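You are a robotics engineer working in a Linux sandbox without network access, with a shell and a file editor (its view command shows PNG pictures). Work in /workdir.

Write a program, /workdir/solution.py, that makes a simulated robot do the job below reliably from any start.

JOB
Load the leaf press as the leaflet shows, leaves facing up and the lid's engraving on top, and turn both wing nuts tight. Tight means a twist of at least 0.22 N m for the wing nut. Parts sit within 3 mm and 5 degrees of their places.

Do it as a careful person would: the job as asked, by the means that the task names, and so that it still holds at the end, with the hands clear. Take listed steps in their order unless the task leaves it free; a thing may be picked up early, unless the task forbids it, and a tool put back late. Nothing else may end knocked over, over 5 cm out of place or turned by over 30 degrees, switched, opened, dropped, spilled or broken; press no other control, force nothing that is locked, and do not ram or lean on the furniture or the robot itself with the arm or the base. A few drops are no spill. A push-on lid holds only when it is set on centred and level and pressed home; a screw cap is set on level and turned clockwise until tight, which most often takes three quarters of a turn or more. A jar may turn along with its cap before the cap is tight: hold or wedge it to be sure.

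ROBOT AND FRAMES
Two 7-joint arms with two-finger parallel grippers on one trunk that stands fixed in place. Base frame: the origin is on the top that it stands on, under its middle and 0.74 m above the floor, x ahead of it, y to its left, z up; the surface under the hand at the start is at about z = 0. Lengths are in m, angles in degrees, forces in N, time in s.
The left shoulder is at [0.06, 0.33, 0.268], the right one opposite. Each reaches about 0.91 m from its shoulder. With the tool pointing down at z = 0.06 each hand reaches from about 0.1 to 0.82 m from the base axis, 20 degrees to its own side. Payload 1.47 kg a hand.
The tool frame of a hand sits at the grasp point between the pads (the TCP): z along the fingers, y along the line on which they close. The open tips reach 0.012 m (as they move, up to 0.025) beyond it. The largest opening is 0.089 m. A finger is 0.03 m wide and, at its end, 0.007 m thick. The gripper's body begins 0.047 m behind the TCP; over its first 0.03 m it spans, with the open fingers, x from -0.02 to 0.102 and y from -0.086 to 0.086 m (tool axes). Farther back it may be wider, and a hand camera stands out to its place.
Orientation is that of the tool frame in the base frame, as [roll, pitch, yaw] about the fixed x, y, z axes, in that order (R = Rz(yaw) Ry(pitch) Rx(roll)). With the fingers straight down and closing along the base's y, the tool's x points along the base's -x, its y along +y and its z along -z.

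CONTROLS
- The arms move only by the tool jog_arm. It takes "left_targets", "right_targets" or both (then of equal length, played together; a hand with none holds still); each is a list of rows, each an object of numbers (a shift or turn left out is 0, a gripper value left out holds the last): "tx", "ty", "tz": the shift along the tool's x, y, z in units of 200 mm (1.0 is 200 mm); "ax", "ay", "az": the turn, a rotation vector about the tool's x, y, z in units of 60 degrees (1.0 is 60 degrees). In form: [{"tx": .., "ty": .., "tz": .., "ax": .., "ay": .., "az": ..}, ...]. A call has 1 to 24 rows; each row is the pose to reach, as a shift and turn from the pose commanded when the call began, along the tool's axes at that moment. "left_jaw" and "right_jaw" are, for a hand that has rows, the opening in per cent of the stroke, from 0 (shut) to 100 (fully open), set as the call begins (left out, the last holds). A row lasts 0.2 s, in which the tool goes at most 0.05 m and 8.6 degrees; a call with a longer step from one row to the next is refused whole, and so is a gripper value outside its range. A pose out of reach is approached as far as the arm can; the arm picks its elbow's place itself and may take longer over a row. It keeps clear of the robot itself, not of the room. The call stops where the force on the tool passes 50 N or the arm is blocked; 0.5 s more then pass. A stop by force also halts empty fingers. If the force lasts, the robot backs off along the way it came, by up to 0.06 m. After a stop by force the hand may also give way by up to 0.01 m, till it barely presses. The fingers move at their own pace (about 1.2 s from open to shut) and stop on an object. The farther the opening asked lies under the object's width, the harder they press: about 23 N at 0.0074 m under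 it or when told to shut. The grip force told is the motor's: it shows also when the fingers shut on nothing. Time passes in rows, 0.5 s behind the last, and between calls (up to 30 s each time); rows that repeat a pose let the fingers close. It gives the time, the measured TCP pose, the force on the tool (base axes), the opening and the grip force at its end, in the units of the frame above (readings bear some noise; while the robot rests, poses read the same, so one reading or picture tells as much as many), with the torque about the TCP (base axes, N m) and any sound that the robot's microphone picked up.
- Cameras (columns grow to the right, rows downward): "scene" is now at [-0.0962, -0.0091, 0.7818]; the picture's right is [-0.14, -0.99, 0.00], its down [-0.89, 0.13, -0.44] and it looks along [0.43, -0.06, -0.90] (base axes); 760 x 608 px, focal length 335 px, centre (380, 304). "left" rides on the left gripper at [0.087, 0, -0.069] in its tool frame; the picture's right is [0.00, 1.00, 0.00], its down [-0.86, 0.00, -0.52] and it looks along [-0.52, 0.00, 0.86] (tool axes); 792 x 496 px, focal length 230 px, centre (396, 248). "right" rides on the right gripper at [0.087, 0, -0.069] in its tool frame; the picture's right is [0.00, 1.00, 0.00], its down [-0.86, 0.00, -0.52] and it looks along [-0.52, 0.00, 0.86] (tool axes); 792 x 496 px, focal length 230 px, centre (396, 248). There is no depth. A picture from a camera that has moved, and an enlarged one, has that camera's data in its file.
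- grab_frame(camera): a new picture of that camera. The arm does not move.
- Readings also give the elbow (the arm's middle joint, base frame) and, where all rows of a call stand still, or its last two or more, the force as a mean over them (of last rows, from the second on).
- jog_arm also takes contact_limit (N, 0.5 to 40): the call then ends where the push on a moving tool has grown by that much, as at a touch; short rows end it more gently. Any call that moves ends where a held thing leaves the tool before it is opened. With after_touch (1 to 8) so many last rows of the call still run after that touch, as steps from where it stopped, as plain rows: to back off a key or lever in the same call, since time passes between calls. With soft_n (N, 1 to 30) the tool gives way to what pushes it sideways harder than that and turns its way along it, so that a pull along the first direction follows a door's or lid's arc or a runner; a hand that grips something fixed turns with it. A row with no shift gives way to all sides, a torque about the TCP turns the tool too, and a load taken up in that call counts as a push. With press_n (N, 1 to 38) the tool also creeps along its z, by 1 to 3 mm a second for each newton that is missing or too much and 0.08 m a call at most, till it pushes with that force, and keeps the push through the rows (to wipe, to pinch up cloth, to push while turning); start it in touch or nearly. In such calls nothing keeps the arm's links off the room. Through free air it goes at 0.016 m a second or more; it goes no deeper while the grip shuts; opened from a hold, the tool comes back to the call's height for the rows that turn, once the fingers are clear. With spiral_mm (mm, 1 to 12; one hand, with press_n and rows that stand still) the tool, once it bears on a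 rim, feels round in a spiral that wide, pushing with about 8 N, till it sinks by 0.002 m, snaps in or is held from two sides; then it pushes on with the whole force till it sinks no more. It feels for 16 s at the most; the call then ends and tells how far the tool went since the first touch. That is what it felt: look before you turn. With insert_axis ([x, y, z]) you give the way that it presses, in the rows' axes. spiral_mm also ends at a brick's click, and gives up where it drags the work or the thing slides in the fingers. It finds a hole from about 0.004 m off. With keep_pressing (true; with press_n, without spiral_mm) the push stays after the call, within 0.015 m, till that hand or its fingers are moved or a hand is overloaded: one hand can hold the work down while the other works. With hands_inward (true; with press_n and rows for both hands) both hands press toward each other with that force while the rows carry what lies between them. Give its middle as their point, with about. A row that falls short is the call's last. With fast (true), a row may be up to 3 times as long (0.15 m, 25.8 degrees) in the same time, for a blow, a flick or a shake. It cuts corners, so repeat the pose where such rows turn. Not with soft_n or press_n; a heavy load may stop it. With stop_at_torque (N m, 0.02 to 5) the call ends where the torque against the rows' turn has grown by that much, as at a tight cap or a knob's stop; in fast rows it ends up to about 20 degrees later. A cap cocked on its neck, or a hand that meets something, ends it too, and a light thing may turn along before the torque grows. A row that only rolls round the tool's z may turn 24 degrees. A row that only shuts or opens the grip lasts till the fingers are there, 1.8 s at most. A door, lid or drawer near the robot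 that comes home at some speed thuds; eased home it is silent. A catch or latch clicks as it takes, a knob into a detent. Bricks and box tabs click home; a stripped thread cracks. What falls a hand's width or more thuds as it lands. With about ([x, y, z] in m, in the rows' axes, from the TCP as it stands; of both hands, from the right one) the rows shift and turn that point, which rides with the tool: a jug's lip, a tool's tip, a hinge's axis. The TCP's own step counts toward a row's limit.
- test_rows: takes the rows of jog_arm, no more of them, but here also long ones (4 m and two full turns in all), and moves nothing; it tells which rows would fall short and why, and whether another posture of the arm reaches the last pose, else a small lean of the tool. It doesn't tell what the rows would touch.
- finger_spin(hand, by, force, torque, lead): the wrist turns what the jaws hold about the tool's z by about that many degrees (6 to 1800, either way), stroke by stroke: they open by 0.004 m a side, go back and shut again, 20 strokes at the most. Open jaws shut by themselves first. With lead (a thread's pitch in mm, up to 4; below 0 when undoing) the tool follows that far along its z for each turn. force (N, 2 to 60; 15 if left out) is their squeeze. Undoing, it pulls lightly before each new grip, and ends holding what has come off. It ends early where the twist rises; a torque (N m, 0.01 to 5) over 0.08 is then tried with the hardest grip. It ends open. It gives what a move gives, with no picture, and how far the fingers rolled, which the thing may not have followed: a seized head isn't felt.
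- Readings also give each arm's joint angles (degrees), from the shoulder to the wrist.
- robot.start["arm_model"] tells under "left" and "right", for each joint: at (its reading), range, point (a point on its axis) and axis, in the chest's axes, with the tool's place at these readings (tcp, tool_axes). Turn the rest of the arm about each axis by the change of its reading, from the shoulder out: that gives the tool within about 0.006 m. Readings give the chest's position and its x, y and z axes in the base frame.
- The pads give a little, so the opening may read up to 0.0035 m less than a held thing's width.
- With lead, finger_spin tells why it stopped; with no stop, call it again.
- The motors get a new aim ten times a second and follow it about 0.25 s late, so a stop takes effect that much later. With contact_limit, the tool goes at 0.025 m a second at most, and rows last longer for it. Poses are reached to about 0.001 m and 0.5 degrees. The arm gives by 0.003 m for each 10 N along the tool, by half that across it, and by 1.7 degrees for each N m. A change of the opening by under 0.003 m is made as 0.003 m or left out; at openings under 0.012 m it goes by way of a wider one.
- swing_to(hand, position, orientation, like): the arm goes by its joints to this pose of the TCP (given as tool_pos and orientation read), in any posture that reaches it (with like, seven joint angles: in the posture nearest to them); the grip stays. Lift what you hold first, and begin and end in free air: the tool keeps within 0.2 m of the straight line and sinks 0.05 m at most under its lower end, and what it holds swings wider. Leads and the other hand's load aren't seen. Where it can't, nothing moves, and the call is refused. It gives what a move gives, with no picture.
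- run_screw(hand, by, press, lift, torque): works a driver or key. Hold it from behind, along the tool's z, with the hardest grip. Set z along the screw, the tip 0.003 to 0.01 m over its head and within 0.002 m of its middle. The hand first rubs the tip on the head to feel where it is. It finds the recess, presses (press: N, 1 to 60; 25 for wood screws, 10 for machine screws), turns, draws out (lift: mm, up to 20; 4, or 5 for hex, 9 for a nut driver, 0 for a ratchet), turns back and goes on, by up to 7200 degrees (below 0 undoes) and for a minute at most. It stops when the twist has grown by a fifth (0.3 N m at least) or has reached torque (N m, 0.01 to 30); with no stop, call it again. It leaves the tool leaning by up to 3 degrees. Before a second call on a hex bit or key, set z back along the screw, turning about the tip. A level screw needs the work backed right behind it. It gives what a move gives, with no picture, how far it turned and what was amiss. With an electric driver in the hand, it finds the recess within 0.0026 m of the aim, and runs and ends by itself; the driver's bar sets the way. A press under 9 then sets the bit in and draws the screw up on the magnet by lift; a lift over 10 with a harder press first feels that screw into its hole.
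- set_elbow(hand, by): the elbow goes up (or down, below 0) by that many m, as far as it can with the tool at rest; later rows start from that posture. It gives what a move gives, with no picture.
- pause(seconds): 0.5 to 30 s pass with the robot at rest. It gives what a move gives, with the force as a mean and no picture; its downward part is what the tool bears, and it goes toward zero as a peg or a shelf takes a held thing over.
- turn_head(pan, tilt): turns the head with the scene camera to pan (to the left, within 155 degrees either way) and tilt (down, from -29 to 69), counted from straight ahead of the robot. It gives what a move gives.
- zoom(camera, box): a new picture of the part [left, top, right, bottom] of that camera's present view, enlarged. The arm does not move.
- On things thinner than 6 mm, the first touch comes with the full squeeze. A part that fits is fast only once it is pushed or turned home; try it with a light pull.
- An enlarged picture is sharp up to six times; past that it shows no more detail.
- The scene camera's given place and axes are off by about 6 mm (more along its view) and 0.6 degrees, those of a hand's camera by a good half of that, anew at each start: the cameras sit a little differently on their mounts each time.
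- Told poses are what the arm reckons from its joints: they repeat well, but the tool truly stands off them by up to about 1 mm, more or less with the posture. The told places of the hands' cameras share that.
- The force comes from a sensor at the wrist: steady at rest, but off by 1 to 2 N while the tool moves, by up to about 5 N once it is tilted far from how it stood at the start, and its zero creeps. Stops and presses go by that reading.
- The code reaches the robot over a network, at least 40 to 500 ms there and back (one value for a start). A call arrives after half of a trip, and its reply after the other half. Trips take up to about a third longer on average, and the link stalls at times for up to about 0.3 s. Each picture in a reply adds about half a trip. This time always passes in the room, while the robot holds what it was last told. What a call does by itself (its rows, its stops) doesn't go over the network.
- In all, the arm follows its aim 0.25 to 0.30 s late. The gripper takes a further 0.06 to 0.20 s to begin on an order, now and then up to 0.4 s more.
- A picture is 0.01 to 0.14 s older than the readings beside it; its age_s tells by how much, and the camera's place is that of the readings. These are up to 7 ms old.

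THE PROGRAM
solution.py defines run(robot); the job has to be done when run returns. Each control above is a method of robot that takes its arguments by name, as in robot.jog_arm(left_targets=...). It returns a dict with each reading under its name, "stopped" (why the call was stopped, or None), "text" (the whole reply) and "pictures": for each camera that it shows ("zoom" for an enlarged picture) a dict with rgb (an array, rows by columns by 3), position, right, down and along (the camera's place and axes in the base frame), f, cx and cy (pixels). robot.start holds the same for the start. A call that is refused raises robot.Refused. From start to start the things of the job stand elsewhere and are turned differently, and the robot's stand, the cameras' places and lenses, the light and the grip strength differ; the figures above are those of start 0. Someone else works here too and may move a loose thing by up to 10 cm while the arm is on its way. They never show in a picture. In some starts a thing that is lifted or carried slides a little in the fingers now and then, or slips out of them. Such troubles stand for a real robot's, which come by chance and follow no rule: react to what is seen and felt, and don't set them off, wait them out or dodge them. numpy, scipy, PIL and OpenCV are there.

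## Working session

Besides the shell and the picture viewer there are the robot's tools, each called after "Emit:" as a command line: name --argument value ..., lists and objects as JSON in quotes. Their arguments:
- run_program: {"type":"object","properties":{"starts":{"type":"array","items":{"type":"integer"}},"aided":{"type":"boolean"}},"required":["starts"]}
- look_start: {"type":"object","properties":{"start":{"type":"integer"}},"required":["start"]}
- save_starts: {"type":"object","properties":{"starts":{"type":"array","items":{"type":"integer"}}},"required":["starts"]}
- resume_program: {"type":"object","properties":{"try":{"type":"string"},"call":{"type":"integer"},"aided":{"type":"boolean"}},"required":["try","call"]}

Start 0 reads:
time: 0.0
left_tool_pos: [0.4624, 0.0151, 0.3075]
left_orientation: [-180.0, 0.0, 180.0]
left_ft_force: [0.0, 0.0, 0.0]
left_wrist_torque: [0.0, 0.0, 0.0]
left_opening: 0.0889
left_gripper_force: 0.1
left_joint angles: [27.9, 6.4, 10.9, 96.4, -1.2, 77.4, -141.0]
left_elbow: [0.129, 0.282, 0.5538]
right_tool_pos: [0.3616, -0.3387, 0.3129]
right_orientation: [-179.9, 0.0, -179.8]
right_ft_force: [0.0, 0.0, 0.0]
right_wrist_torque: [0.0, 0.0, 0.0]
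right_opening: 0.0889
right_gripper_force: 0.1
right_joint angles: [59.8, -51.4, -39.6, 132.0, -30.0, 91.8, -148.7]
right_elbow: [-0.0128, -0.523, 0.4831]
chest position: [-0.0, -0.0001, 0.268]
chest axes: [[1.0, 0.0004, 0.0], [-0.0004, 1.0, 0.0], [0.0, 0.0, 1.0]]
head pan, tilt: [-8.1, 64.0]
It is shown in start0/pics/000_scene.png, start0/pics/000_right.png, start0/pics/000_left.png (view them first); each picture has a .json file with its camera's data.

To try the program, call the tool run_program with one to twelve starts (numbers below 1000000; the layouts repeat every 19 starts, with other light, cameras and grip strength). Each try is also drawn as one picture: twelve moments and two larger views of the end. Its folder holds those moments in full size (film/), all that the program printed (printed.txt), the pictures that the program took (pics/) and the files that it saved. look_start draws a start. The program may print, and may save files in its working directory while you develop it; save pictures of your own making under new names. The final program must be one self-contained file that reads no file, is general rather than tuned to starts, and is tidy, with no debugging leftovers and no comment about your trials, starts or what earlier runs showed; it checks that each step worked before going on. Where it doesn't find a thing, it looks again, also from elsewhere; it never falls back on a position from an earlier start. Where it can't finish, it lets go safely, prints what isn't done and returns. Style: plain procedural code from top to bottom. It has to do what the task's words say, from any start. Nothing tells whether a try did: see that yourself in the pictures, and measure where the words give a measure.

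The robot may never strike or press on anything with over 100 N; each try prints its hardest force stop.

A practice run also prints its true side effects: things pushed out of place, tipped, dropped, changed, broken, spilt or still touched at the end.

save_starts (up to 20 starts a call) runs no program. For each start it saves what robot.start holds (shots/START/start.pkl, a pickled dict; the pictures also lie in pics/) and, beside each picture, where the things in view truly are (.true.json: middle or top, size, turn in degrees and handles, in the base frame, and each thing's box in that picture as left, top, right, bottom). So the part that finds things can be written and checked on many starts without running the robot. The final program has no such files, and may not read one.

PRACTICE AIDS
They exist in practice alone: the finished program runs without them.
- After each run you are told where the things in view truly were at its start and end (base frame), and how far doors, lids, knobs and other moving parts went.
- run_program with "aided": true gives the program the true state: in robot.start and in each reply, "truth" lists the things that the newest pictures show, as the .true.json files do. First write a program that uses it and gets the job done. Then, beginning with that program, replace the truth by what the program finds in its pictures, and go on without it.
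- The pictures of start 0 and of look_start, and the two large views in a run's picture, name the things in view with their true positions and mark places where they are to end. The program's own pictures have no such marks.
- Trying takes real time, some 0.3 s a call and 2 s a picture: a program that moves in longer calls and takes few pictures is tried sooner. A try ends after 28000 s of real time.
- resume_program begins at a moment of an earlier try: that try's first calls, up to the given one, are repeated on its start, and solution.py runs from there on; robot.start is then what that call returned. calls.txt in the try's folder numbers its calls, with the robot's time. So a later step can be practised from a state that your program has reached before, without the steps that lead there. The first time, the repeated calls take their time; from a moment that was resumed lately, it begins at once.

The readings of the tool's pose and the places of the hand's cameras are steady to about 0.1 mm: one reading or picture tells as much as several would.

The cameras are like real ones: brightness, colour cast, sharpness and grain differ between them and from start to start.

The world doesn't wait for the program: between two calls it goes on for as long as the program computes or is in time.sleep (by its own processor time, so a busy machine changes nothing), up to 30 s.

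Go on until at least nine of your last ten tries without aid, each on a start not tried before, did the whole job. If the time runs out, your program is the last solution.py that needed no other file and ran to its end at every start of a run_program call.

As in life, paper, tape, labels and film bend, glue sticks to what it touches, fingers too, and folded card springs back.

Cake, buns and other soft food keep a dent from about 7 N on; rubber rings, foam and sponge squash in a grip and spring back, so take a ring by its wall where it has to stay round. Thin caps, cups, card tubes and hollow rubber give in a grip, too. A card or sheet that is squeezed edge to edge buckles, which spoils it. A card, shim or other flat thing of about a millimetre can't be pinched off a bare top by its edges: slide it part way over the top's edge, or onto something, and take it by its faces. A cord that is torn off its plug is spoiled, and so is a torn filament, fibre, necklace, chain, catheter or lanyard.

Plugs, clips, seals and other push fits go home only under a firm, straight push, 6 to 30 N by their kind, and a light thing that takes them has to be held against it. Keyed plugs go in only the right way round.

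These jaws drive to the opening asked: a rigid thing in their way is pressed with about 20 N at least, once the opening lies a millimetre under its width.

```bash
cd /workdir; ls -laR . | head -50; for f in start0/pics/*.json; do echo $f; cat $f; echo; done; nproc; python3 --version
```

```text
.:
total 16
drwxr-xr-x  4 agent agent 4096 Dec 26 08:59 .
drwxr-xr-x 22 root  root  4096 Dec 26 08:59 ..
drwxr-xr-x  2 agent agent 4096 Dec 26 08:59 pics
drwxr-xr-x  3 agent agent 4096 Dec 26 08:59 start0

./pics:
total 8
drwxr-xr-x 2 agent agent 4096 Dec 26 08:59 .
drwxr-xr-x 4 agent agent 4096 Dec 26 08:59 ..

./start0:
total 12
drwxr-xr-x 3 agent agent 4096 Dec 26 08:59 .
drwxr-xr-x 4 agent agent 4096 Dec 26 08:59 ..
drwxr-xr-x 2 agent agent 4096 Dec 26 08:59 pics

./start0/pics:
total 1816
drwxr-xr-x 2 agent agent   4096 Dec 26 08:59 .
drwxr-xr-x 3 agent agent   4096 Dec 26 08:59 ..
-rw-r--r-- 1 agent agent    195 Jan  1  1970 000_left.json
-rw-r--r-- 1 agent agent 621655 Jan  1  1970 000_left.png
-rw-r--r-- 1 agent agent    192 Jan  1  1970 000_right.json
-rw-r--r-- 1 agent agent 554718 Jan  1  1970 000_right.png
-rw-r--r-- 1 agent agent    199 Jan  1  1970 000_scene.json
-rw-r--r-- 1 agent agent 658307 Jan  1  1970 000_scene.png
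start0/pics/000_left.json
{"position": [0.3756, 0.0136, 0.3763], "right": [-0.0014, 1.0, 0.0001], "down": [0.8559, 0.0011, 0.5171], "along": [0.5171, 0.0008, -0.8559], "f": 229.7, "cx": 396.0, "cy": 248.0, "age_s": 0.025}
start0/pics/000_right.json
{"position": [0.2745, -0.339, 0.3825], "right": [-0.0034, 1.0, -0.002], "down": [0.8561, 0.0039, 0.5169], "along": [0.5169, 0.0, -0.8561], "f": 229.7, "cx": 396.0, "cy": 248.0, "age_s": 0.018}
start0/pics/000_scene.json
{"position": [-0.0962, -0.0091, 0.7818], "right": [-0.1411, -0.99, 0.0], "down": [-0.8901, 0.1269, -0.4378], "along": [0.4334, -0.0618, -0.8991], "f": 335.3, "cx": 380.0, "cy": 304.0, "age_s": 0.036}
2
Python 3.13.15
```

View /workdir/start0/pics/000_scene.png

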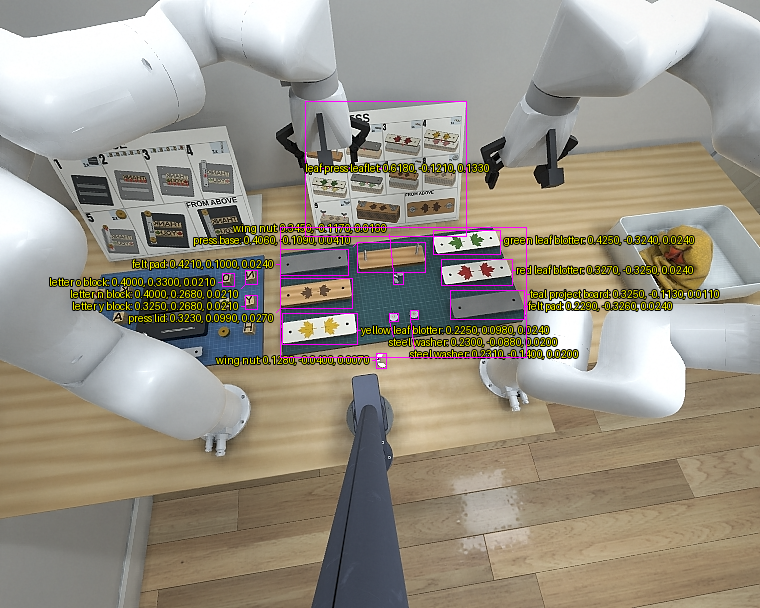

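View /workdir/start0/pics/000_right.png

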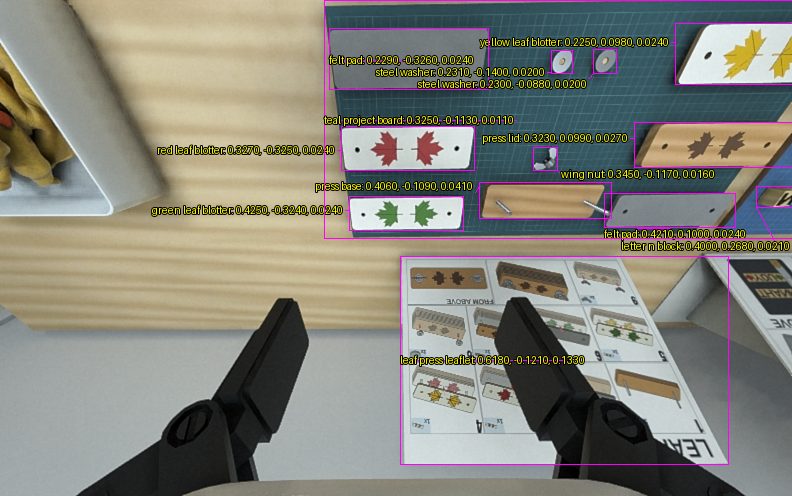

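View /workdir/start0/pics/000_left.png

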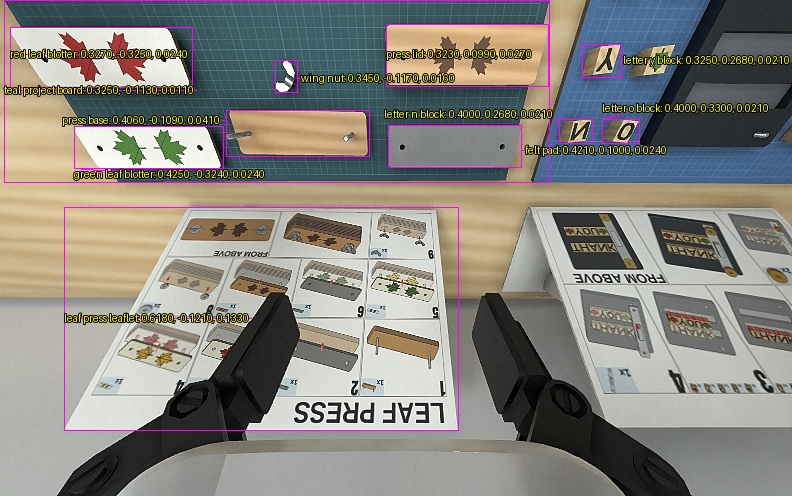

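Emit:
save_starts --starts '[0,1,2,3,4,5,6,7,8,9,10,11,12,13,14,15,16,17,18]'

```text
shots/0: start.pkl, pics/000_scene.true.json, pics/000_right.true.json, pics/000_left.true.json
shots/1: start.pkl, pics/000_scene.true.json, pics/000_right.true.json, pics/000_left.true.json
shots/2: start.pkl, pics/000_scene.true.json, pics/000_right.true.json, pics/000_left.true.json
shots/3: start.pkl, pics/000_scene.true.json, pics/000_right.true.json, pics/000_left.true.json
shots/4: start.pkl, pics/000_scene.true.json, pics/000_right.true.json, pics/000_left.true.json
shots/5: start.pkl, pics/000_scene.true.json, pics/000_right.true.json, pics/000_left.true.json
shots/6: start.pkl, pics/000_scene.true.json, pics/000_right.true.json, pics/000_left.true.json
shots/7: start.pkl, pics/000_scene.true.json, pics/000_right.true.json, pics/000_left.true.json
shots/8: start.pkl, pics/000_scene.true.json, pics/000_right.true.json, pics/000_left.true.json
shots/9: start.pkl, pics/000_scene.true.json, pics/000_right.true.json, pics/000_left.true.json
shots/10: start.pkl, pics/000_scene.true.json, pics/000_right.true.json, pics/000_left.true.json
shots/11: start.pkl, pics/000_scene.true.json, pics/000_right.true.json, pics/000_left.true.json
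shots/12: start.pkl, pics/000_scene.true.json, pics/000_right.true.json, pics/000_left.true.json
shots/13: start.pkl, pics/000_scene.true.json, pics/000_right.true.json, pics/000_left.true.json
shots/14: start.pkl, pics/000_scene.true.json, pics/000_right.true.json, pics/000_left.true.json
shots/15: start.pkl, pics/000_scene.true.json, pics/000_right.true.json, pics/000_left.true.json
shots/16: start.pkl, pics/000_scene.true.json, pics/000_right.true.json, pics/000_left.true.json
shots/17: start.pkl, pics/000_scene.true.json, pics/000_right.true.json, pics/000_left.true.json
shots/18: start.pkl, pics/000_scene.true.json, pics/000_right.true.json, pics/000_left.true.json
```

```bash
cd /workdir; ls shots/0 shots/0/pics; cat shots/0/pics/000_scene.true.json; echo; python3 -c "
import pickle
s=pickle.load(open('shots/0/start.pkl','rb'))
for k,v in s.items():
    if k!='pictures': print(k,':',v)
print({k:{kk:(vv if kk!='rgb' else vv.shape) for kk,vv in v.items()} for k,v in s['pictures'].items()})
"
```

```text
shots/0:
pics
start.pkl

shots/0/pics:
000_left.json
000_left.png
000_left.true.json
000_right.json
000_right.png
000_right.true.json
000_scene.json
000_scene.png
000_scene.true.json
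{"time_s": 0.0, "things": [{"name": "press base", "centre": [0.406, -0.109, 0.041], "size": [0.18, 0.054, 0.064], "yaw": 90.0, "tilt": 0, "foot_top_z": [0.009, 0.073], "box": [357, 242, 425, 272]}, {"name": "felt pad", "centre": [0.421, 0.1, 0.024], "size": [0.18, 0.054, 0.006], "yaw": -89.0, "tilt": 0, "foot_top_z": [0.021, 0.027], "box": [280, 249, 348, 275]}, {"name": "red leaf blotter", "centre": [0.327, -0.325, 0.024], "size": [0.18, 0.054, 0.005], "yaw": -89.0, "tilt": 0, "foot_top_z": [0.021, 0.026], "box": [441, 259, 512, 285]}, {"name": "yellow leaf blotter", "centre": [0.225, 0.098, 0.024], "size": [0.18, 0.054, 0.005], "yaw": -89.0, "tilt": 0, "foot_top_z": [0.021, 0.026], "box": [282, 313, 357, 344]}, {"name": "green leaf blotter", "centre": [0.425, -0.324, 0.024], "size": [0.18, 0.054, 0.005], "yaw": -89.0, "tilt": 0, "foot_top_z": [0.021, 0.026], "box": [433, 230, 500, 254]}, {"name": "felt pad", "centre": [0.229, -0.326, 0.024], "size": [0.18, 0.054, 0.006], "yaw": -89.0, "tilt": 0, "foot_top_z": [0.021, 0.027], "box": [450, 290, 524, 319]}, {"name": "press lid", "centre": [0.323, 0.099, 0.027], "size": [0.18, 0.054, 0.012], "yaw": -89.0, "tilt": 0, "foot_top_z": [0.021, 0.033], "box": [280, 278, 352, 308]}, {"name": "steel washer", "centre": [0.23, -0.088, 0.02], "size": [0.022, 0.022, 0.004], "yaw": -89.0, "tilt": 0, "foot_top_z": [0.018, 0.022], "box": [389, 313, 398, 321]}, {"name": "steel washer", "centre": [0.231, -0.14, 0.02], "size": [0.022, 0.022, 0.004], "yaw": -89.0, "tilt": 0, "foot_top_z": [0.018, 0.022], "box": [410, 310, 418, 319]}, {"name": "wing nut", "centre": [0.345, -0.117, 0.016], "size": [0.036, 0.014, 0.019], "yaw": -36.0, "tilt": 90, "foot_top_z": [0.009, 0.023], "box": [393, 272, 403, 284]}, {"name": "wing nut", "centre": [0.128, -0.04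, 0.007], "size": [0.036, 0.014, 0.019], "yaw": 7.0, "tilt": 90, "foot_top_z": [0.0, 0.014], "box": [376, 353, 386, 368]}, {"name": "leaf press leaflet", "centre": [0.618, -0.121, 0.133], "size": [0.42, 0.193, 0.265], "yaw": -91.0, "tilt": 0, "foot_top_z": [0.0, 0.265], "box": [305, 101, 466, 236]}, {"name": "teal project board", "centre": [0.325, -0.113, 0.011], "size": [0.615, 0.3, 0.021], "yaw": -89.0, "tilt": 0, "foot_top_z": [0.0, 0.021], "box": [280, 227, 526, 357]}, {"name": "letter n block", "centre": [0.4, 0.268, 0.021], "size": [0.023, 0.026, 0.023], "yaw": -84.0, "tilt": 0, "foot_top_z": [0.009, 0.032], "box": [245, 270, 257, 284]}, {"name": "letter y block", "centre": [0.325, 0.268, 0.021], "size": [0.022, 0.026, 0.023], "yaw": -84.0, "tilt": 0, "foot_top_z": [0.009, 0.032], "box": [245, 295, 257, 309]}, {"name": "letter o block", "centre": [0.4, 0.33, 0.021], "size": [0.02, 0.026, 0.023], "yaw": -95.0, "tilt": 0, "foot_top_z": [0.009, 0.032], "box": [222, 273, 234, 286]}]}
stopped : None
text : time: 0.0
left_tool_pos: [0.4624, 0.0151, 0.3075]
left_orientation: [-180.0, 0.0, 180.0]
left_ft_force: [0.0, 0.0, 0.0]
left_wrist_torque: [0.0, 0.0, 0.0]
left_opening: 0.0889
left_gripper_force: 0.1
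left_joint angles: [27.9, 6.4, 10.9, 96.4, -1.2, 77.4, -141.0]
left_elbow: [0.129, 0.282, 0.5538]
right_tool_pos: [0.3616, -0.3387, 0.3129]
right_orientation: [-179.9, 0.0, -179.8]
right_ft_force: [0.0, 0.0, 0.0]
right_wrist_torque: [0.0, 0.0, 0.0]
right_opening: 0.0889
right_gripper_force: 0.1
right_joint angles: [59.8, -51.4, -39.6, 132.0, -30.0, 91.8, -148.7]
right_elbow: [-0.0128, -0.523, 0.4831]
chest position: [-0.0, -0.0001, 0.268]
chest axes: [[1.0, 0.0004, 0.0], [-0.0004, 1.0, 0.0], [0.0, 0.0, 1.0]]
head pan, tilt: [-8.1, 64.0]
time : 0.0
left_tool_pos : [0.4624, 0.0151, 0.3075]
left_orientation : [-180.0, 0.0, 180.0]
left_ft_force : [0.0, 0.0, 0.0]
left_wrist_torque : [0.0, 0.0, 0.0]
left_opening : 0.0889
left_gripper_force : 0.1
left_joint angles : [27.9, 6.4, 10.9, 96.4, -1.2, 77.4, -141.0]
left_elbow : [0.129, 0.282, 0.5538]
right_tool_pos : [0.3616, -0.3387, 0.3129]
right_orientation : [-179.9, 0.0, -179.8]
right_ft_force : [0.0, 0.0, 0.0]
right_wrist_torque : [0.0, 0.0, 0.0]
right_opening : 0.0889
right_gripper_force : 0.1
right_joint angles : [59.8, -51.4, -39.6, 132.0, -30.0, 91.8, -148.7]
right_elbow : [-0.0128, -0.523, 0.4831]
chest position : [-0.0, -0.0001, 0.268]
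chest axes : [[1.0, 0.0004, 0.0], [-0.0004, 1.0, 0.0], [0.0, 0.0, 1.0]]
head pan, tilt : [-8.1, 64.0]
arm_model : {'left': {'at': [27.89, 6.35, 10.86, 96.41, -1.21, 77.36, -141.03], 'range': [[-175.0, 175.0], [-116.0, 118.0], [-175.0, 175.0], [-3.0, 181.0], [-175.0, 175.0], [-95.0, 178.0], [-175.0, 175.0]], 'point': [[0.06, 0.33, 0.0], [0.06, 0.33, 0.0], [0.0886, 0.3148, 0.2912], [0.1293, 0.2821, 0.2855], [0.4034, 0.0627, 0.2861], [0.4034, 0.0627, 0.2861], [0.4625, 0.0149, 0.1891]], 'axis': [[0.0, 0.0, -1.0], [0.4678, 0.8838, 0.0], [-0.0978, 0.0517, -0.9939], [0.6249, 0.7805, -0.0208], [-0.7588, 0.6134, 0.219], [0.6286, 0.7777, -0.0003], [0.0003, 0.0001, 1.0]], 'slides': [False, False, False, False, False, False, False], 'tcp': [0.4625, 0.0149, 0.0393], 'tool_axes': [[-1.0, -0.0004, 0.0003], [-0.0004, 1.0, -0.0001], [-0.0003, -0.0001, -1.0]]}, 'right': {'at': [59.76, -51.37, -39.59, 131.99, -29.96, 91.79, -148.66], 'range': [[-175.0, 175.0], [-116.0, 118.0], [-175.0, 175.0], [-3.0, 181.0], [-175.0, 175.0], [-95.0, 178.0], [-175.0, 175.0]], 'point': [[0.06, -0.33, 0.0], [0.06, -0.33, 0.0], [-0.0553, -0.5277, 0.183], [-0.0137, -0.5228, 0.2146], [0.2968, -0.378, 0.292], [0.2968, -0.378, 0.292], [0.3616, -0.3385, 0.1949]], 'axis': [[0.0, 0.0, 1.0], [-0.8639, 0.5037, 0.0], [-0.3934, -0.6749, 0.6243], [-0.4654, 0.7318, 0.4978], [0.8525, 0.5219, 0.0298], [-0.5221, 0.8529, -0.0015], [-0.0004, -0.002, -1.0]], 'slides': [False, False, False, False, False, False, False], 'tcp': [0.3615, -0.3388, 0.0451], 'tool_axes': [[-1.0, -0.0024, 0.0004], [-0.0024, 1.0, -0.002], [-0.0004, -0.002, -1.0]]}}
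{'scene': {'position': array([-0.0962, -0.0091,  0.7818]), 'right': array([-0.1411, -0.99  ,  0.    ]), 'down': array([-0.8901,  0.1269, -0.4378]), 'along': array([ 0.4334, -0.0618, -0.8991]), 'f': 335.3, 'cx': 380.0, 'cy': 304.0, 'age_s': 0.036, 'rgb': (608, 760, 3)}, 'right': {'position': array([ 0.2745, -0.339 ,  0.3825]), 'right': array([-0.0034,  1.    , -0.002 ]), 'down': array([0.8561, 0.0039, 0.5169]), 'along': array([ 0.5169,  0.    , -0.8561]), 'f': 229.7, 'cx': 396.0, 'cy': 248.0, 'age_s': 0.018, 'rgb': (496, 792, 3)}, 'left': {'position': array([0.3756, 0.0136, 0.3763]), 'right': array([-1.4e-03,  1.0e+00,  1.0e-04]), 'down': array([0.8559, 0.0011, 0.5171]), 'along': array([ 5.171e-01,  8.000e-04, -8.559e-01]), 'f': 229.7, 'cx': 396.0, 'cy': 248.0, 'age_s': 0.025, 'rgb': (496, 792, 3)}}
```

```bash
cd /workdir; mkdir -p my; cat > my/tab.py <<'E'
import json,glob,pickle,sys
for s in map(int,sys.argv[1:]):
    seen={}
    for c in ['scene','left','right']:
        for t in json.load(open(f'shots/{s}/pics/000_{c}.true.json'))['things']:
            seen[(t['name'],tuple(t['centre']))]=t
    st=pickle.load(open(f'shots/{s}/start.pkl','rb'))
    print('==',s,st['left_tool_pos'],st['right_tool_pos'],st['head pan, tilt'],st['pictures']['scene']['position'], st['chest position'])
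    for t in seen.values():
        if t['name'].startswith('letter'): continue
        print('  %-20s'%t['name'],t['centre'],t['yaw'],t['tilt'],t['foot_top_z'], t['size'] if s<3 else '')
E
python3 my/tab.py 1 2 3 4 5 6
python3 -c "
from PIL import Image
ims=[Image.open(f'shots/{s}/pics/000_scene.png') for s in range(19)]
for k in range(0,19,6):
    W=Image.new('RGB',(760*3,440*2))
    for i,im in enumerate(ims[k:k+6]): W.paste(im.crop((0,40,760,480)),((i%3)*760,(i//3)*440))
    W.save(f'my/scenes{k//6}.png')
"
```

```text
== 1 [0.4622, -0.0228, 0.3439] [0.322, -0.483, 0.2562] [-22.4, 61.6] [-0.0976 -0.0258  0.7845] [0.0, 0.0001, 0.2683]
  press base           [0.322, -0.189, 0.041] -90.0 0 [0.009, 0.073] [0.18, 0.054, 0.064]
  felt pad             [0.408, 0.024, 0.024] -90.0 0 [0.021, 0.027] [0.18, 0.054, 0.006]
  red leaf blotter     [0.313, -0.401, 0.024] -90.0 0 [0.021, 0.026] [0.18, 0.054, 0.005]
  yellow leaf blotter  [0.212, 0.022, 0.024] -90.0 0 [0.021, 0.026] [0.18, 0.054, 0.005]
  green leaf blotter   [0.411, -0.4, 0.024] -90.0 0 [0.021, 0.026] [0.18, 0.054, 0.005]
  felt pad             [0.215, -0.402, 0.024] -90.0 0 [0.021, 0.027] [0.18, 0.054, 0.006]
  press lid            [0.31, 0.023, 0.027] -90.0 0 [0.021, 0.033] [0.18, 0.054, 0.012]
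  steel washer         [0.216, -0.164, 0.02] -90.0 0 [0.018, 0.022] [0.022, 0.022, 0.004]
  steel washer         [0.217, -0.216, 0.02] -90.0 0 [0.018, 0.022] [0.022, 0.022, 0.004]
  wing nut             [0.395, -0.166, 0.016] 127.0 90 [0.009, 0.023] [0.036, 0.014, 0.019]
  wing nut             [0.181, -0.278, 0.016] -25.0 90 [0.009, 0.023] [0.036, 0.014, 0.019]
  leaf press leaflet   [0.589, -0.23, 0.133] -88.0 0 [0.0, 0.265] [0.42, 0.193, 0.265]
  teal project board   [0.312, -0.189, 0.011] -90.0 0 [0.0, 0.021] [0.615, 0.3, 0.021]
== 2 [0.4628, -0.0018, 0.2883] [0.4135, -0.4894, 0.3006] [-1.4, 64.8] [-0.0965 -0.0015  0.7809] [-0.0002, 0.0002, 0.2681]
  press base           [0.117, -0.138, 0.032] 80.0 0 [0.0, 0.064] [0.18, 0.054, 0.064]
  felt pad             [0.423, 0.137, 0.024] -90.0 0 [0.021, 0.027] [0.18, 0.054, 0.006]
  red leaf blotter     [0.325, -0.287, 0.024] -90.0 0 [0.021, 0.026] [0.18, 0.054, 0.005]
  yellow leaf blotter  [0.227, 0.137, 0.024] -90.0 0 [0.021, 0.026] [0.18, 0.054, 0.005]
  green leaf blotter   [0.423, -0.287, 0.024] -90.0 0 [0.021, 0.026] [0.18, 0.054, 0.005]
  felt pad             [0.227, -0.287, 0.024] -90.0 0 [0.021, 0.027] [0.18, 0.054, 0.006]
  press lid            [0.325, 0.137, 0.027] -90.0 0 [0.021, 0.033] [0.18, 0.054, 0.012]
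  steel washer         [0.23, -0.049, 0.02] -90.0 0 [0.018, 0.022] [0.022, 0.022, 0.004]
  steel washer         [0.23, -0.101, 0.02] -90.0 0 [0.018, 0.022] [0.022, 0.022, 0.004]
  wing nut             [0.466, 0.015, 0.016] -177.0 90 [0.009, 0.023] [0.036, 0.014, 0.019]
  wing nut             [0.483, -0.061, 0.008] 15.0 95 [-0.005, 0.021] [0.036, 0.014, 0.019]
  leaf press leaflet   [0.614, -0.075, 0.133] -90.0 0 [0.0, 0.265] [0.42, 0.193, 0.265]
  teal project board   [0.325, -0.075, 0.011] -90.0 0 [0.0, 0.021] [0.615, 0.3, 0.021]
== 3 [0.4621, -0.0237, 0.324] [0.3959, -0.4659, 0.345] [-30.4, 62.1] [-0.1022 -0.0338  0.784 ] [0.0001, 0.0001, 0.268]
  press base           [0.392, -0.175, 0.041] 168.0 0 [0.009, 0.073] 
  felt pad             [0.399, -0.013, 0.024] -88.0 0 [0.021, 0.027] 
  red leaf blotter     [0.314, -0.44, 0.024] -88.0 0 [0.021, 0.026] 
  yellow leaf blotter  [0.203, -0.02, 0.024] -88.0 0 [0.021, 0.026] 
  green leaf blotter   [0.412, -0.437, 0.024] -88.0 0 [0.021, 0.026] 
  felt pad             [0.216, -0.443, 0.024] -88.0 0 [0.021, 0.027] 
  press lid            [0.301, -0.017, 0.027] -88.0 0 [0.021, 0.033] 
  steel washer         [0.212, -0.205, 0.02] -88.0 0 [0.018, 0.022] 
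  steel washer         [0.213, -0.257, 0.02] -88.0 0 [0.018, 0.022] 
  wing nut             [0.244, -0.162, 0.016] -142.0 90 [0.009, 0.023] 
  wing nut             [0.134, -0.031, 0.007] -32.0 90 [0.0, 0.014] 
  leaf press leaflet   [0.604, -0.19, 0.133] -91.0 0 [0.0, 0.265] 
  teal project board   [0.308, -0.228, 0.011] -88.0 0 [0.0, 0.021] 
== 4 [0.4626, -0.0186, 0.2511] [0.4011, -0.3526, 0.2837] [-7.9, 61.9] [-0.0935 -0.0093  0.7842] [0.0001, -0.0001, 0.2679]
  press base           [0.409, -0.11, 0.041] -173.0 0 [0.009, 0.073] 
  felt pad             [0.444, 0.123, 0.024] -90.0 0 [0.021, 0.027] 
  red leaf blotter     [0.345, -0.301, 0.024] -90.0 0 [0.021, 0.026] 
  yellow leaf blotter  [0.248, 0.123, 0.024] -90.0 0 [0.021, 0.026] 
  green leaf blotter   [0.443, -0.301, 0.024] -90.0 0 [0.021, 0.026] 
  felt pad             [0.247, -0.301, 0.024] -90.0 0 [0.021, 0.027] 
  press lid            [0.346, 0.123, 0.027] -90.0 0 [0.021, 0.033] 
  steel washer         [0.25, -0.063, 0.02] -90.0 0 [0.018, 0.022] 
  steel washer         [0.25, -0.115, 0.02] -90.0 0 [0.018, 0.022] 
  wing nut             [0.383, -0.002, 0.016] -31.0 90 [0.009, 0.023] 
  wing nut             [0.134, -0.095, 0.007] -85.0 90 [0.0, 0.014] 
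  leaf press leaflet   [0.614, -0.075, 0.133] -90.0 0 [0.0, 0.265] 
  teal project board   [0.345, -0.089, 0.011] -90.0 0 [0.0, 0.021] 
== 5 [0.4859, -0.0756, 0.2266] [0.4136, -0.5037, 0.3482] [-24.2, 60.5] [-0.0971 -0.0283  0.7859] [-0.0001, -0.0, 0.2679]
  press base           [0.321, -0.209, 0.041] -97.0 0 [0.009, 0.073] 
  felt pad             [0.435, -0.009, 0.024] -97.0 0 [0.021, 0.027] 
  red leaf blotter     [0.285, -0.418, 0.024] -97.0 0 [0.021, 0.026] 
  yellow leaf blotter  [0.241, 0.015, 0.024] -97.0 0 [0.021, 0.026] 
  green leaf blotter   [0.382, -0.43, 0.024] -97.0 0 [0.021, 0.026] 
  felt pad             [0.188, -0.406, 0.024] -97.0 0 [0.021, 0.027] 
  press lid            [0.338, 0.003, 0.027] -97.0 0 [0.021, 0.033] 
  steel washer         [0.22, -0.17, 0.02] -97.0 0 [0.018, 0.022] 
  steel washer         [0.214, -0.221, 0.02] -97.0 0 [0.018, 0.022] 
  wing nut             [0.255, -0.117, 0.016] 113.0 90 [0.009, 0.023] 
  wing nut             [0.474, -0.167, 0.008] -172.0 85 [-0.006, 0.022] 
  leaf press leaflet   [0.618, -0.196, 0.133] -89.0 0 [0.0, 0.265] 
  teal project board   [0.312, -0.207, 0.011] -97.0 0 [0.0, 0.021] 
== 6 [0.4626, 0.0074, 0.3049] [0.4749, -0.3657, 0.2686] [-13.9, 63.6] [-0.0969 -0.0156  0.7822] [-0.0001, -0.0001, 0.2679]
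  press base           [0.374, -0.071, 0.041] 28.0 0 [0.009, 0.073] 
  felt pad             [0.423, 0.137, 0.024] -90.0 0 [0.021, 0.027] 
  red leaf blotter     [0.325, -0.287, 0.024] -90.0 0 [0.021, 0.026] 
  yellow leaf blotter  [0.227, 0.137, 0.024] -90.0 0 [0.021, 0.026] 
  green leaf blotter   [0.423, -0.287, 0.024] -90.0 0 [0.021, 0.026] 
  felt pad             [0.227, -0.287, 0.024] -90.0 0 [0.021, 0.027] 
  press lid            [0.325, 0.137, 0.027] -90.0 0 [0.021, 0.033] 
  steel washer         [0.23, -0.049, 0.02] -90.0 0 [0.018, 0.022] 
  steel washer         [0.23, -0.101, 0.02] -90.0 0 [0.018, 0.022] 
  wing nut             [0.139, 0.055, 0.007] 40.0 90 [0.0, 0.014] 
  wing nut             [0.153, -0.031, 0.007] 9.0 90 [0.0, 0.014] 
  leaf press leaflet   [0.606, -0.123, 0.133] -91.0 0 [0.0, 0.265] 
  teal project board   [0.325, -0.075, 0.011] -90.0 0 [0.0, 0.021] 
```

View /workdir/my/scenes0.png

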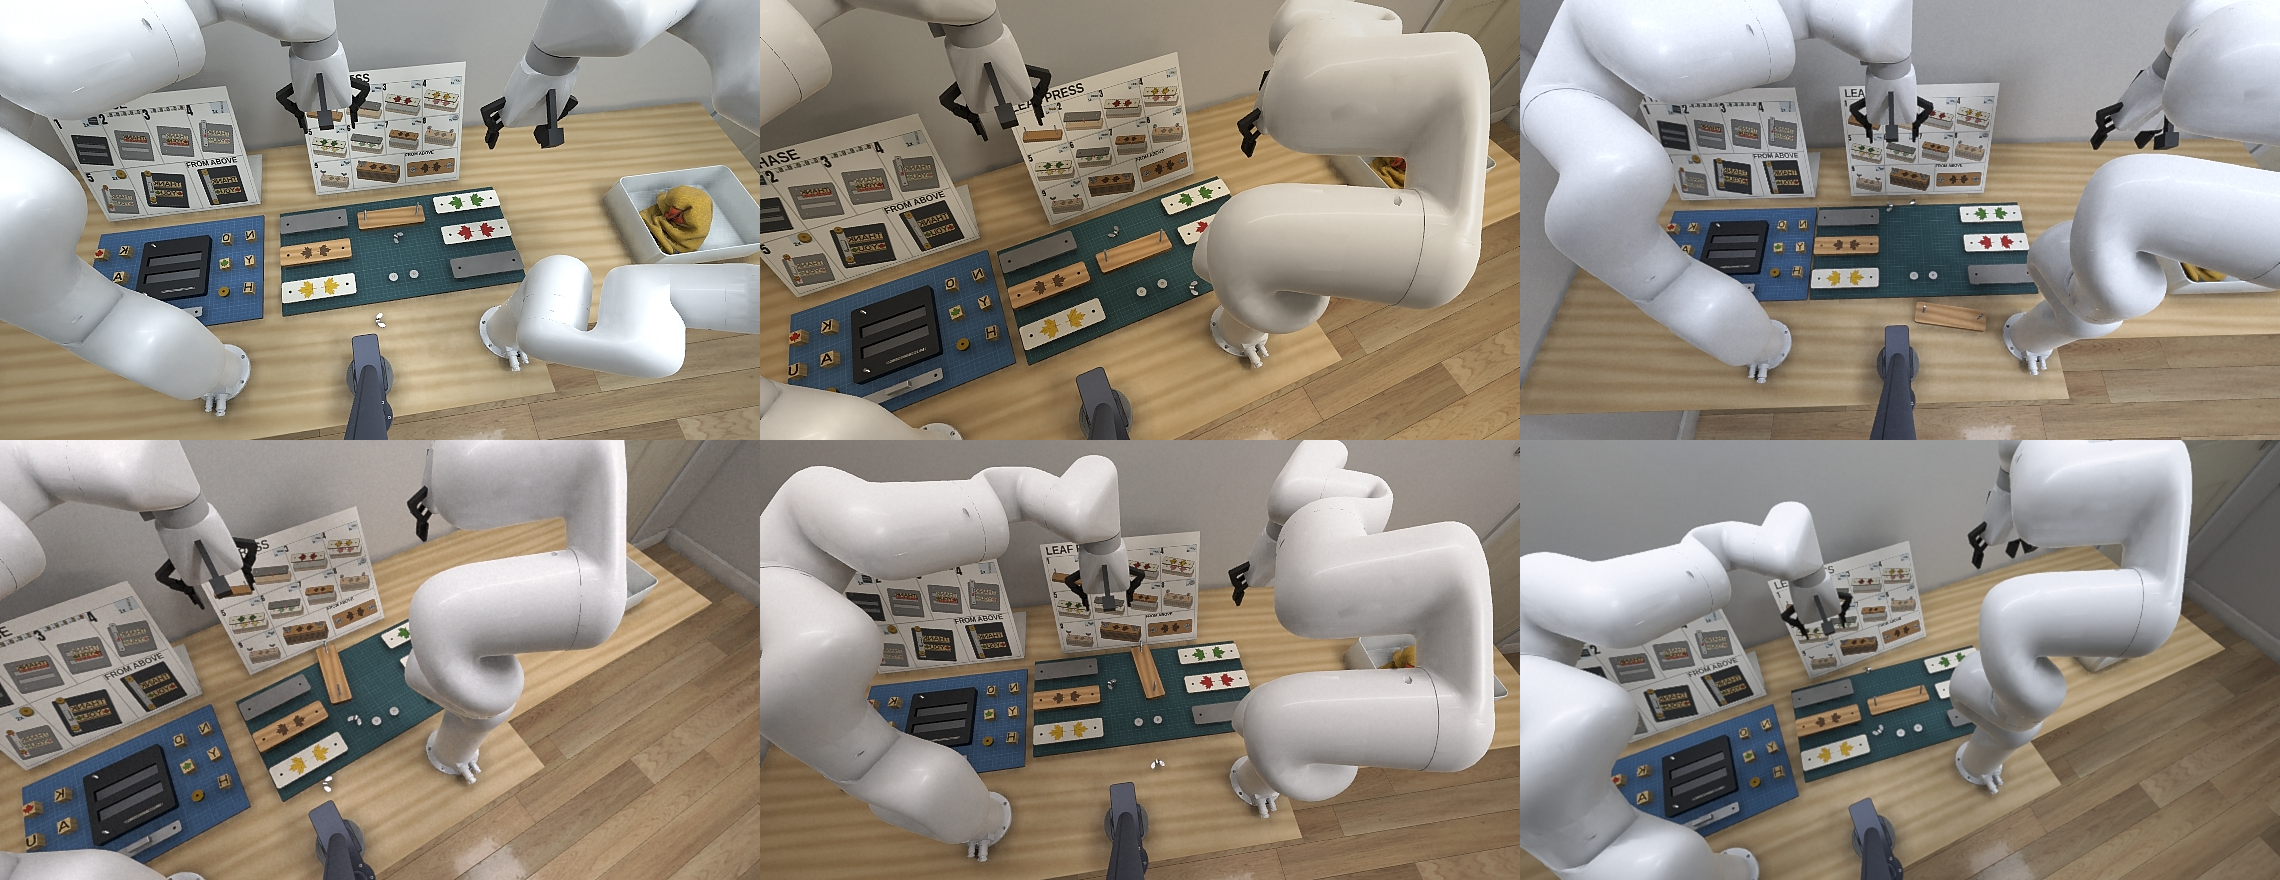

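```bash
cd /workdir; python3 my/tab.py 7 8 9 10 11 12 13 14 15 16 17 18 | grep -v -e 'felt' -e 'blotter' 
```

```text
== 7 [0.3892, 0.0437, 0.2791] [0.3744, -0.2717, 0.3206] [-7.4, 62.3] [-0.0939 -0.0086  0.7837] [-0.0, -0.0, 0.268]
  press base           [0.408, -0.125, 0.041] 164.0 0 [0.009, 0.073] 
  press lid            [0.325, 0.137, 0.027] -90.0 0 [0.021, 0.033] 
  steel washer         [0.23, -0.049, 0.02] -90.0 0 [0.018, 0.022] 
  steel washer         [0.23, -0.101, 0.02] -90.0 0 [0.018, 0.022] 
  wing nut             [0.135, -0.036, 0.007] -167.0 90 [0.0, 0.014] 
  wing nut             [0.16, 0.125, 0.007] -78.0 90 [0.0, 0.014] 
  teal project board   [0.325, -0.075, 0.011] -90.0 0 [0.0, 0.021] 
  leaf press leaflet   [0.617, -0.113, 0.133] -89.0 0 [0.0, 0.265] 
== 8 [0.4624, -0.0163, 0.2779] [0.4064, -0.4954, 0.3036] [-12.1, 60.2] [-0.0922 -0.0145  0.7863] [-0.0, -0.0001, 0.2678]
  press base           [0.363, -0.124, 0.041] -98.0 0 [0.009, 0.073] 
  press lid            [0.308, 0.08, 0.027] -86.0 0 [0.021, 0.033] 
  steel washer         [0.225, -0.112, 0.02] -86.0 0 [0.018, 0.022] 
  steel washer         [0.229, -0.164, 0.02] -86.0 0 [0.018, 0.022] 
  wing nut             [0.168, -0.214, 0.01] -30.0 112 [-0.005, 0.024] 
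  wing nut             [0.467, -0.165, 0.015] -115.0 117 [0.004, 0.025] 
  leaf press leaflet   [0.61, -0.067, 0.133] -91.0 0 [0.0, 0.265] 
  teal project board   [0.322, -0.131, 0.011] -86.0 0 [0.0, 0.021] 
== 9 [0.4619, -0.0299, 0.3458] [0.397, -0.5033, 0.3314] [-9.2, 62.8] [-0.0948 -0.0107  0.7832] [-0.0, -0.0002, 0.2681]
  press base           [0.361, -0.146, 0.041] 178.0 0 [0.009, 0.073] 
  press lid            [0.325, 0.087, 0.027] -90.0 0 [0.021, 0.033] 
  steel washer         [0.23, -0.099, 0.02] -90.0 0 [0.018, 0.022] 
  steel washer         [0.23, -0.151, 0.02] -90.0 0 [0.018, 0.022] 
  wing nut             [0.151, 0.045, 0.007] -4.0 90 [0.0, 0.014] 
  wing nut             [0.486, -0.114, 0.007] 118.0 128 [-0.004, 0.018] 
  leaf press leaflet   [0.614, -0.125, 0.133] -90.0 0 [0.0, 0.265] 
  teal project board   [0.325, -0.125, 0.011] -90.0 0 [0.0, 0.021] 
== 10 [0.4605, 0.0495, 0.2639] [0.2487, -0.6832, 0.3082] [-15.4, 59.7] [-0.0926 -0.0186  0.7869] [0.0001, 0.0, 0.268]
  press base           [0.391, -0.127, 0.041] 156.0 0 [0.009, 0.073] 
  press lid            [0.34, 0.129, 0.027] -92.0 0 [0.021, 0.033] 
  steel washer         [0.238, -0.053, 0.02] -92.0 0 [0.018, 0.022] 
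  steel washer         [0.236, -0.105, 0.02] -92.0 0 [0.018, 0.022] 
  wing nut             [0.412, -0.004, 0.016] -61.0 90 [0.009, 0.023] 
  wing nut             [0.297, 0.002, 0.016] 46.0 90 [0.009, 0.023] 
  leaf press leaflet   [0.618, -0.12, 0.133] -90.0 0 [0.0, 0.265] 
  teal project board   [0.332, -0.083, 0.011] -92.0 0 [0.0, 0.021] 
  laundry tub          [0.282, -0.87, 0.043] -90.0 0 [0.0, 0.085] 
== 11 [0.4616, 0.0313, 0.3041] [0.4289, -0.4149, 0.2735] [-26.6, 59.6] [-0.0973 -0.0313  0.787 ] [0.0, -0.0001, 0.2681]
  press base           [0.354, -0.076, 0.041] 75.0 0 [0.009, 0.073] 
  press lid            [0.317, 0.12, 0.027] -89.0 0 [0.021, 0.033] 
  steel washer         [0.226, -0.068, 0.02] -89.0 0 [0.018, 0.022] 
  steel washer         [0.227, -0.12, 0.02] -89.0 0 [0.018, 0.022] 
  wing nut             [0.132, -0.001, 0.007] 121.0 90 [0.0, 0.014] 
  wing nut             [0.45, -0.02, 0.016] 95.0 90 [0.009, 0.023] 
  leaf press leaflet   [0.591, -0.044, 0.133] -90.0 0 [0.0, 0.265] 
  teal project board   [0.321, -0.092, 0.011] -89.0 0 [0.0, 0.021] 
== 12 [0.4626, -0.0258, 0.3103] [0.4079, -0.3691, 0.2784] [-9.0, 61.8] [-0.0935 -0.0105  0.7844] [-0.0, 0.0001, 0.2679]
  press base           [0.404, -0.135, 0.041] -22.0 0 [0.009, 0.073] 
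  press lid            [0.335, 0.115, 0.027] -90.0 0 [0.021, 0.033] 
  steel washer         [0.239, -0.07, 0.02] -90.0 0 [0.018, 0.022] 
  steel washer         [0.239, -0.122, 0.02] -90.0 0 [0.018, 0.022] 
  wing nut             [0.148, -0.063, 0.007] 174.0 90 [0.0, 0.014] 
  wing nut             [0.139, -0.161, 0.007] -35.0 90 [0.0, 0.014] 
  leaf press leaflet   [0.613, -0.12, 0.133] -90.0 0 [0.0, 0.265] 
  teal project board   [0.334, -0.097, 0.011] -90.0 0 [0.0, 0.021] 
== 13 [0.4626, 0.0005, 0.3492] [0.4298, -0.4751, 0.2515] [-11.8, 62.0] [-0.0944 -0.0138  0.7841] [0.0001, -0.0001, 0.2681]
  press base           [0.401, -0.124, 0.041] 46.0 0 [0.009, 0.073] 
  press lid            [0.333, 0.098, 0.027] -90.0 0 [0.021, 0.033] 
  steel washer         [0.239, -0.089, 0.02] -90.0 0 [0.018, 0.022] 
  steel washer         [0.239, -0.141, 0.02] -90.0 0 [0.018, 0.022] 
  wing nut             [0.154, -0.022, 0.007] 114.0 90 [0.0, 0.014] 
  wing nut             [0.152, -0.272, 0.007] -108.0 90 [0.0, 0.014] 
  leaf press leaflet   [0.613, -0.044, 0.133] -88.0 0 [0.0, 0.265] 
  teal project board   [0.334, -0.114, 0.011] -90.0 0 [0.0, 0.021] 
== 14 [0.4555, -0.0803, 0.2821] [0.3539, -0.5173, 0.357] [-14.8, 61.8] [-0.0949 -0.0173  0.7844] [-0.0, 0.0, 0.268]
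  press base           [0.339, -0.107, 0.041] -90.0 0 [0.009, 0.073] 
  press lid            [0.327, 0.105, 0.027] -90.0 0 [0.021, 0.033] 
  steel washer         [0.234, -0.082, 0.02] -90.0 0 [0.018, 0.022] 
  steel washer         [0.234, -0.134, 0.02] -90.0 0 [0.018, 0.022] 
  wing nut             [0.465, -0.164, 0.016] 49.0 90 [0.009, 0.023] 
  wing nut             [0.171, -0.306, 0.008] -69.0 138 [-0.003, 0.02] 
  leaf press leaflet   [0.614, -0.075, 0.133] -90.0 0 [0.0, 0.265] 
  teal project board   [0.329, -0.107, 0.011] -90.0 0 [0.0, 0.021] 
== 15 [0.4625, 0.018, 0.3396] [0.4147, -0.4879, 0.2623] [-6.8, 61.5] [-0.0928 -0.008   0.7847] [0.0, 0.0002, 0.268]
  press base           [0.376, -0.162, 0.041] -172.0 0 [0.009, 0.073] 
  press lid            [0.34, 0.101, 0.027] -96.0 0 [0.021, 0.033] 
  steel washer         [0.225, -0.073, 0.02] -96.0 0 [0.018, 0.022] 
  steel washer         [0.219, -0.125, 0.02] -96.0 0 [0.018, 0.022] 
  wing nut             [0.375, -0.015, 0.016] -20.0 90 [0.009, 0.023] 
  wing nut             [0.365, -0.049, 0.016] 178.0 90 [0.009, 0.023] 
  leaf press leaflet   [0.62, -0.091, 0.133] -89.0 0 [0.0, 0.265] 
  teal project board   [0.316, -0.109, 0.011] -96.0 0 [0.0, 0.021] 
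== 16 [0.4626, 0.0191, 0.3401] [0.4244, -0.48, 0.263] [-17.8, 55.8] [-0.0889 -0.0228  0.7918] [-0.0001, 0.0, 0.268]
  press base           [0.121, -0.133, 0.032] 85.0 0 [0.0, 0.064] 
  press lid            [0.325, 0.137, 0.027] -90.0 0 [0.021, 0.033] 
  steel washer         [0.23, -0.049, 0.02] -90.0 0 [0.018, 0.022] 
  steel washer         [0.23, -0.101, 0.02] -90.0 0 [0.018, 0.022] 
  wing nut             [0.491, -0.195, 0.006] 70.0 117 [-0.005, 0.016] 
  wing nut             [0.392, -0.108, 0.016] 24.0 90 [0.009, 0.023] 
  leaf press leaflet   [0.614, -0.075, 0.133] -90.0 0 [0.0, 0.265] 
  teal project board   [0.325, -0.075, 0.011] -90.0 0 [0.0, 0.021] 
== 17 [0.4563, -0.0809, 0.2685] [0.0681, -0.7304, 0.332] [-23.7, 58.8] [-0.0949 -0.0286  0.7879] [-0.0001, -0.0001, 0.268]
  press base           [0.4, -0.261, 0.041] -45.0 0 [0.009, 0.073] 
  press lid            [0.345, -0.071, 0.027] -89.0 0 [0.021, 0.033] 
  steel washer         [0.252, -0.258, 0.02] -89.0 0 [0.018, 0.022] 
  steel washer         [0.252, -0.31, 0.02] -89.0 0 [0.018, 0.022] 
  wing nut             [0.144, -0.451, 0.007] 143.0 90 [0.0, 0.014] 
  wing nut             [0.143, -0.515, 0.007] -31.0 90 [0.0, 0.014] 
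  leaf press leaflet   [0.619, -0.274, 0.133] -91.0 0 [0.0, 0.265] 
  teal project board   [0.347, -0.283, 0.011] -89.0 0 [0.0, 0.021] 
== 18 [0.3867, -0.0599, 0.3175] [0.3875, -0.4672, 0.328] [-22.6, 63.5] [-0.0999 -0.0251  0.7823] [0.0001, -0.0, 0.2679]
  press base           [0.349, -0.153, 0.041] 152.0 0 [0.009, 0.073] 
  press lid            [0.285, 0.036, 0.027] -91.0 0 [0.021, 0.033] 
  steel washer         [0.187, -0.149, 0.02] -91.0 0 [0.018, 0.022] 
  steel washer         [0.186, -0.201, 0.02] -91.0 0 [0.018, 0.022] 
  wing nut             [0.309, -0.26, 0.016] -66.0 90 [0.009, 0.023] 
  wing nut             [0.109, -0.231, 0.007] -140.0 90 [0.0, 0.014] 
  leaf press leaflet   [0.561, -0.141, 0.133] -89.0 0 [0.0, 0.265] 
  teal project board   [0.281, -0.176, 0.011] -91.0 0 [0.0, 0.021] 
```

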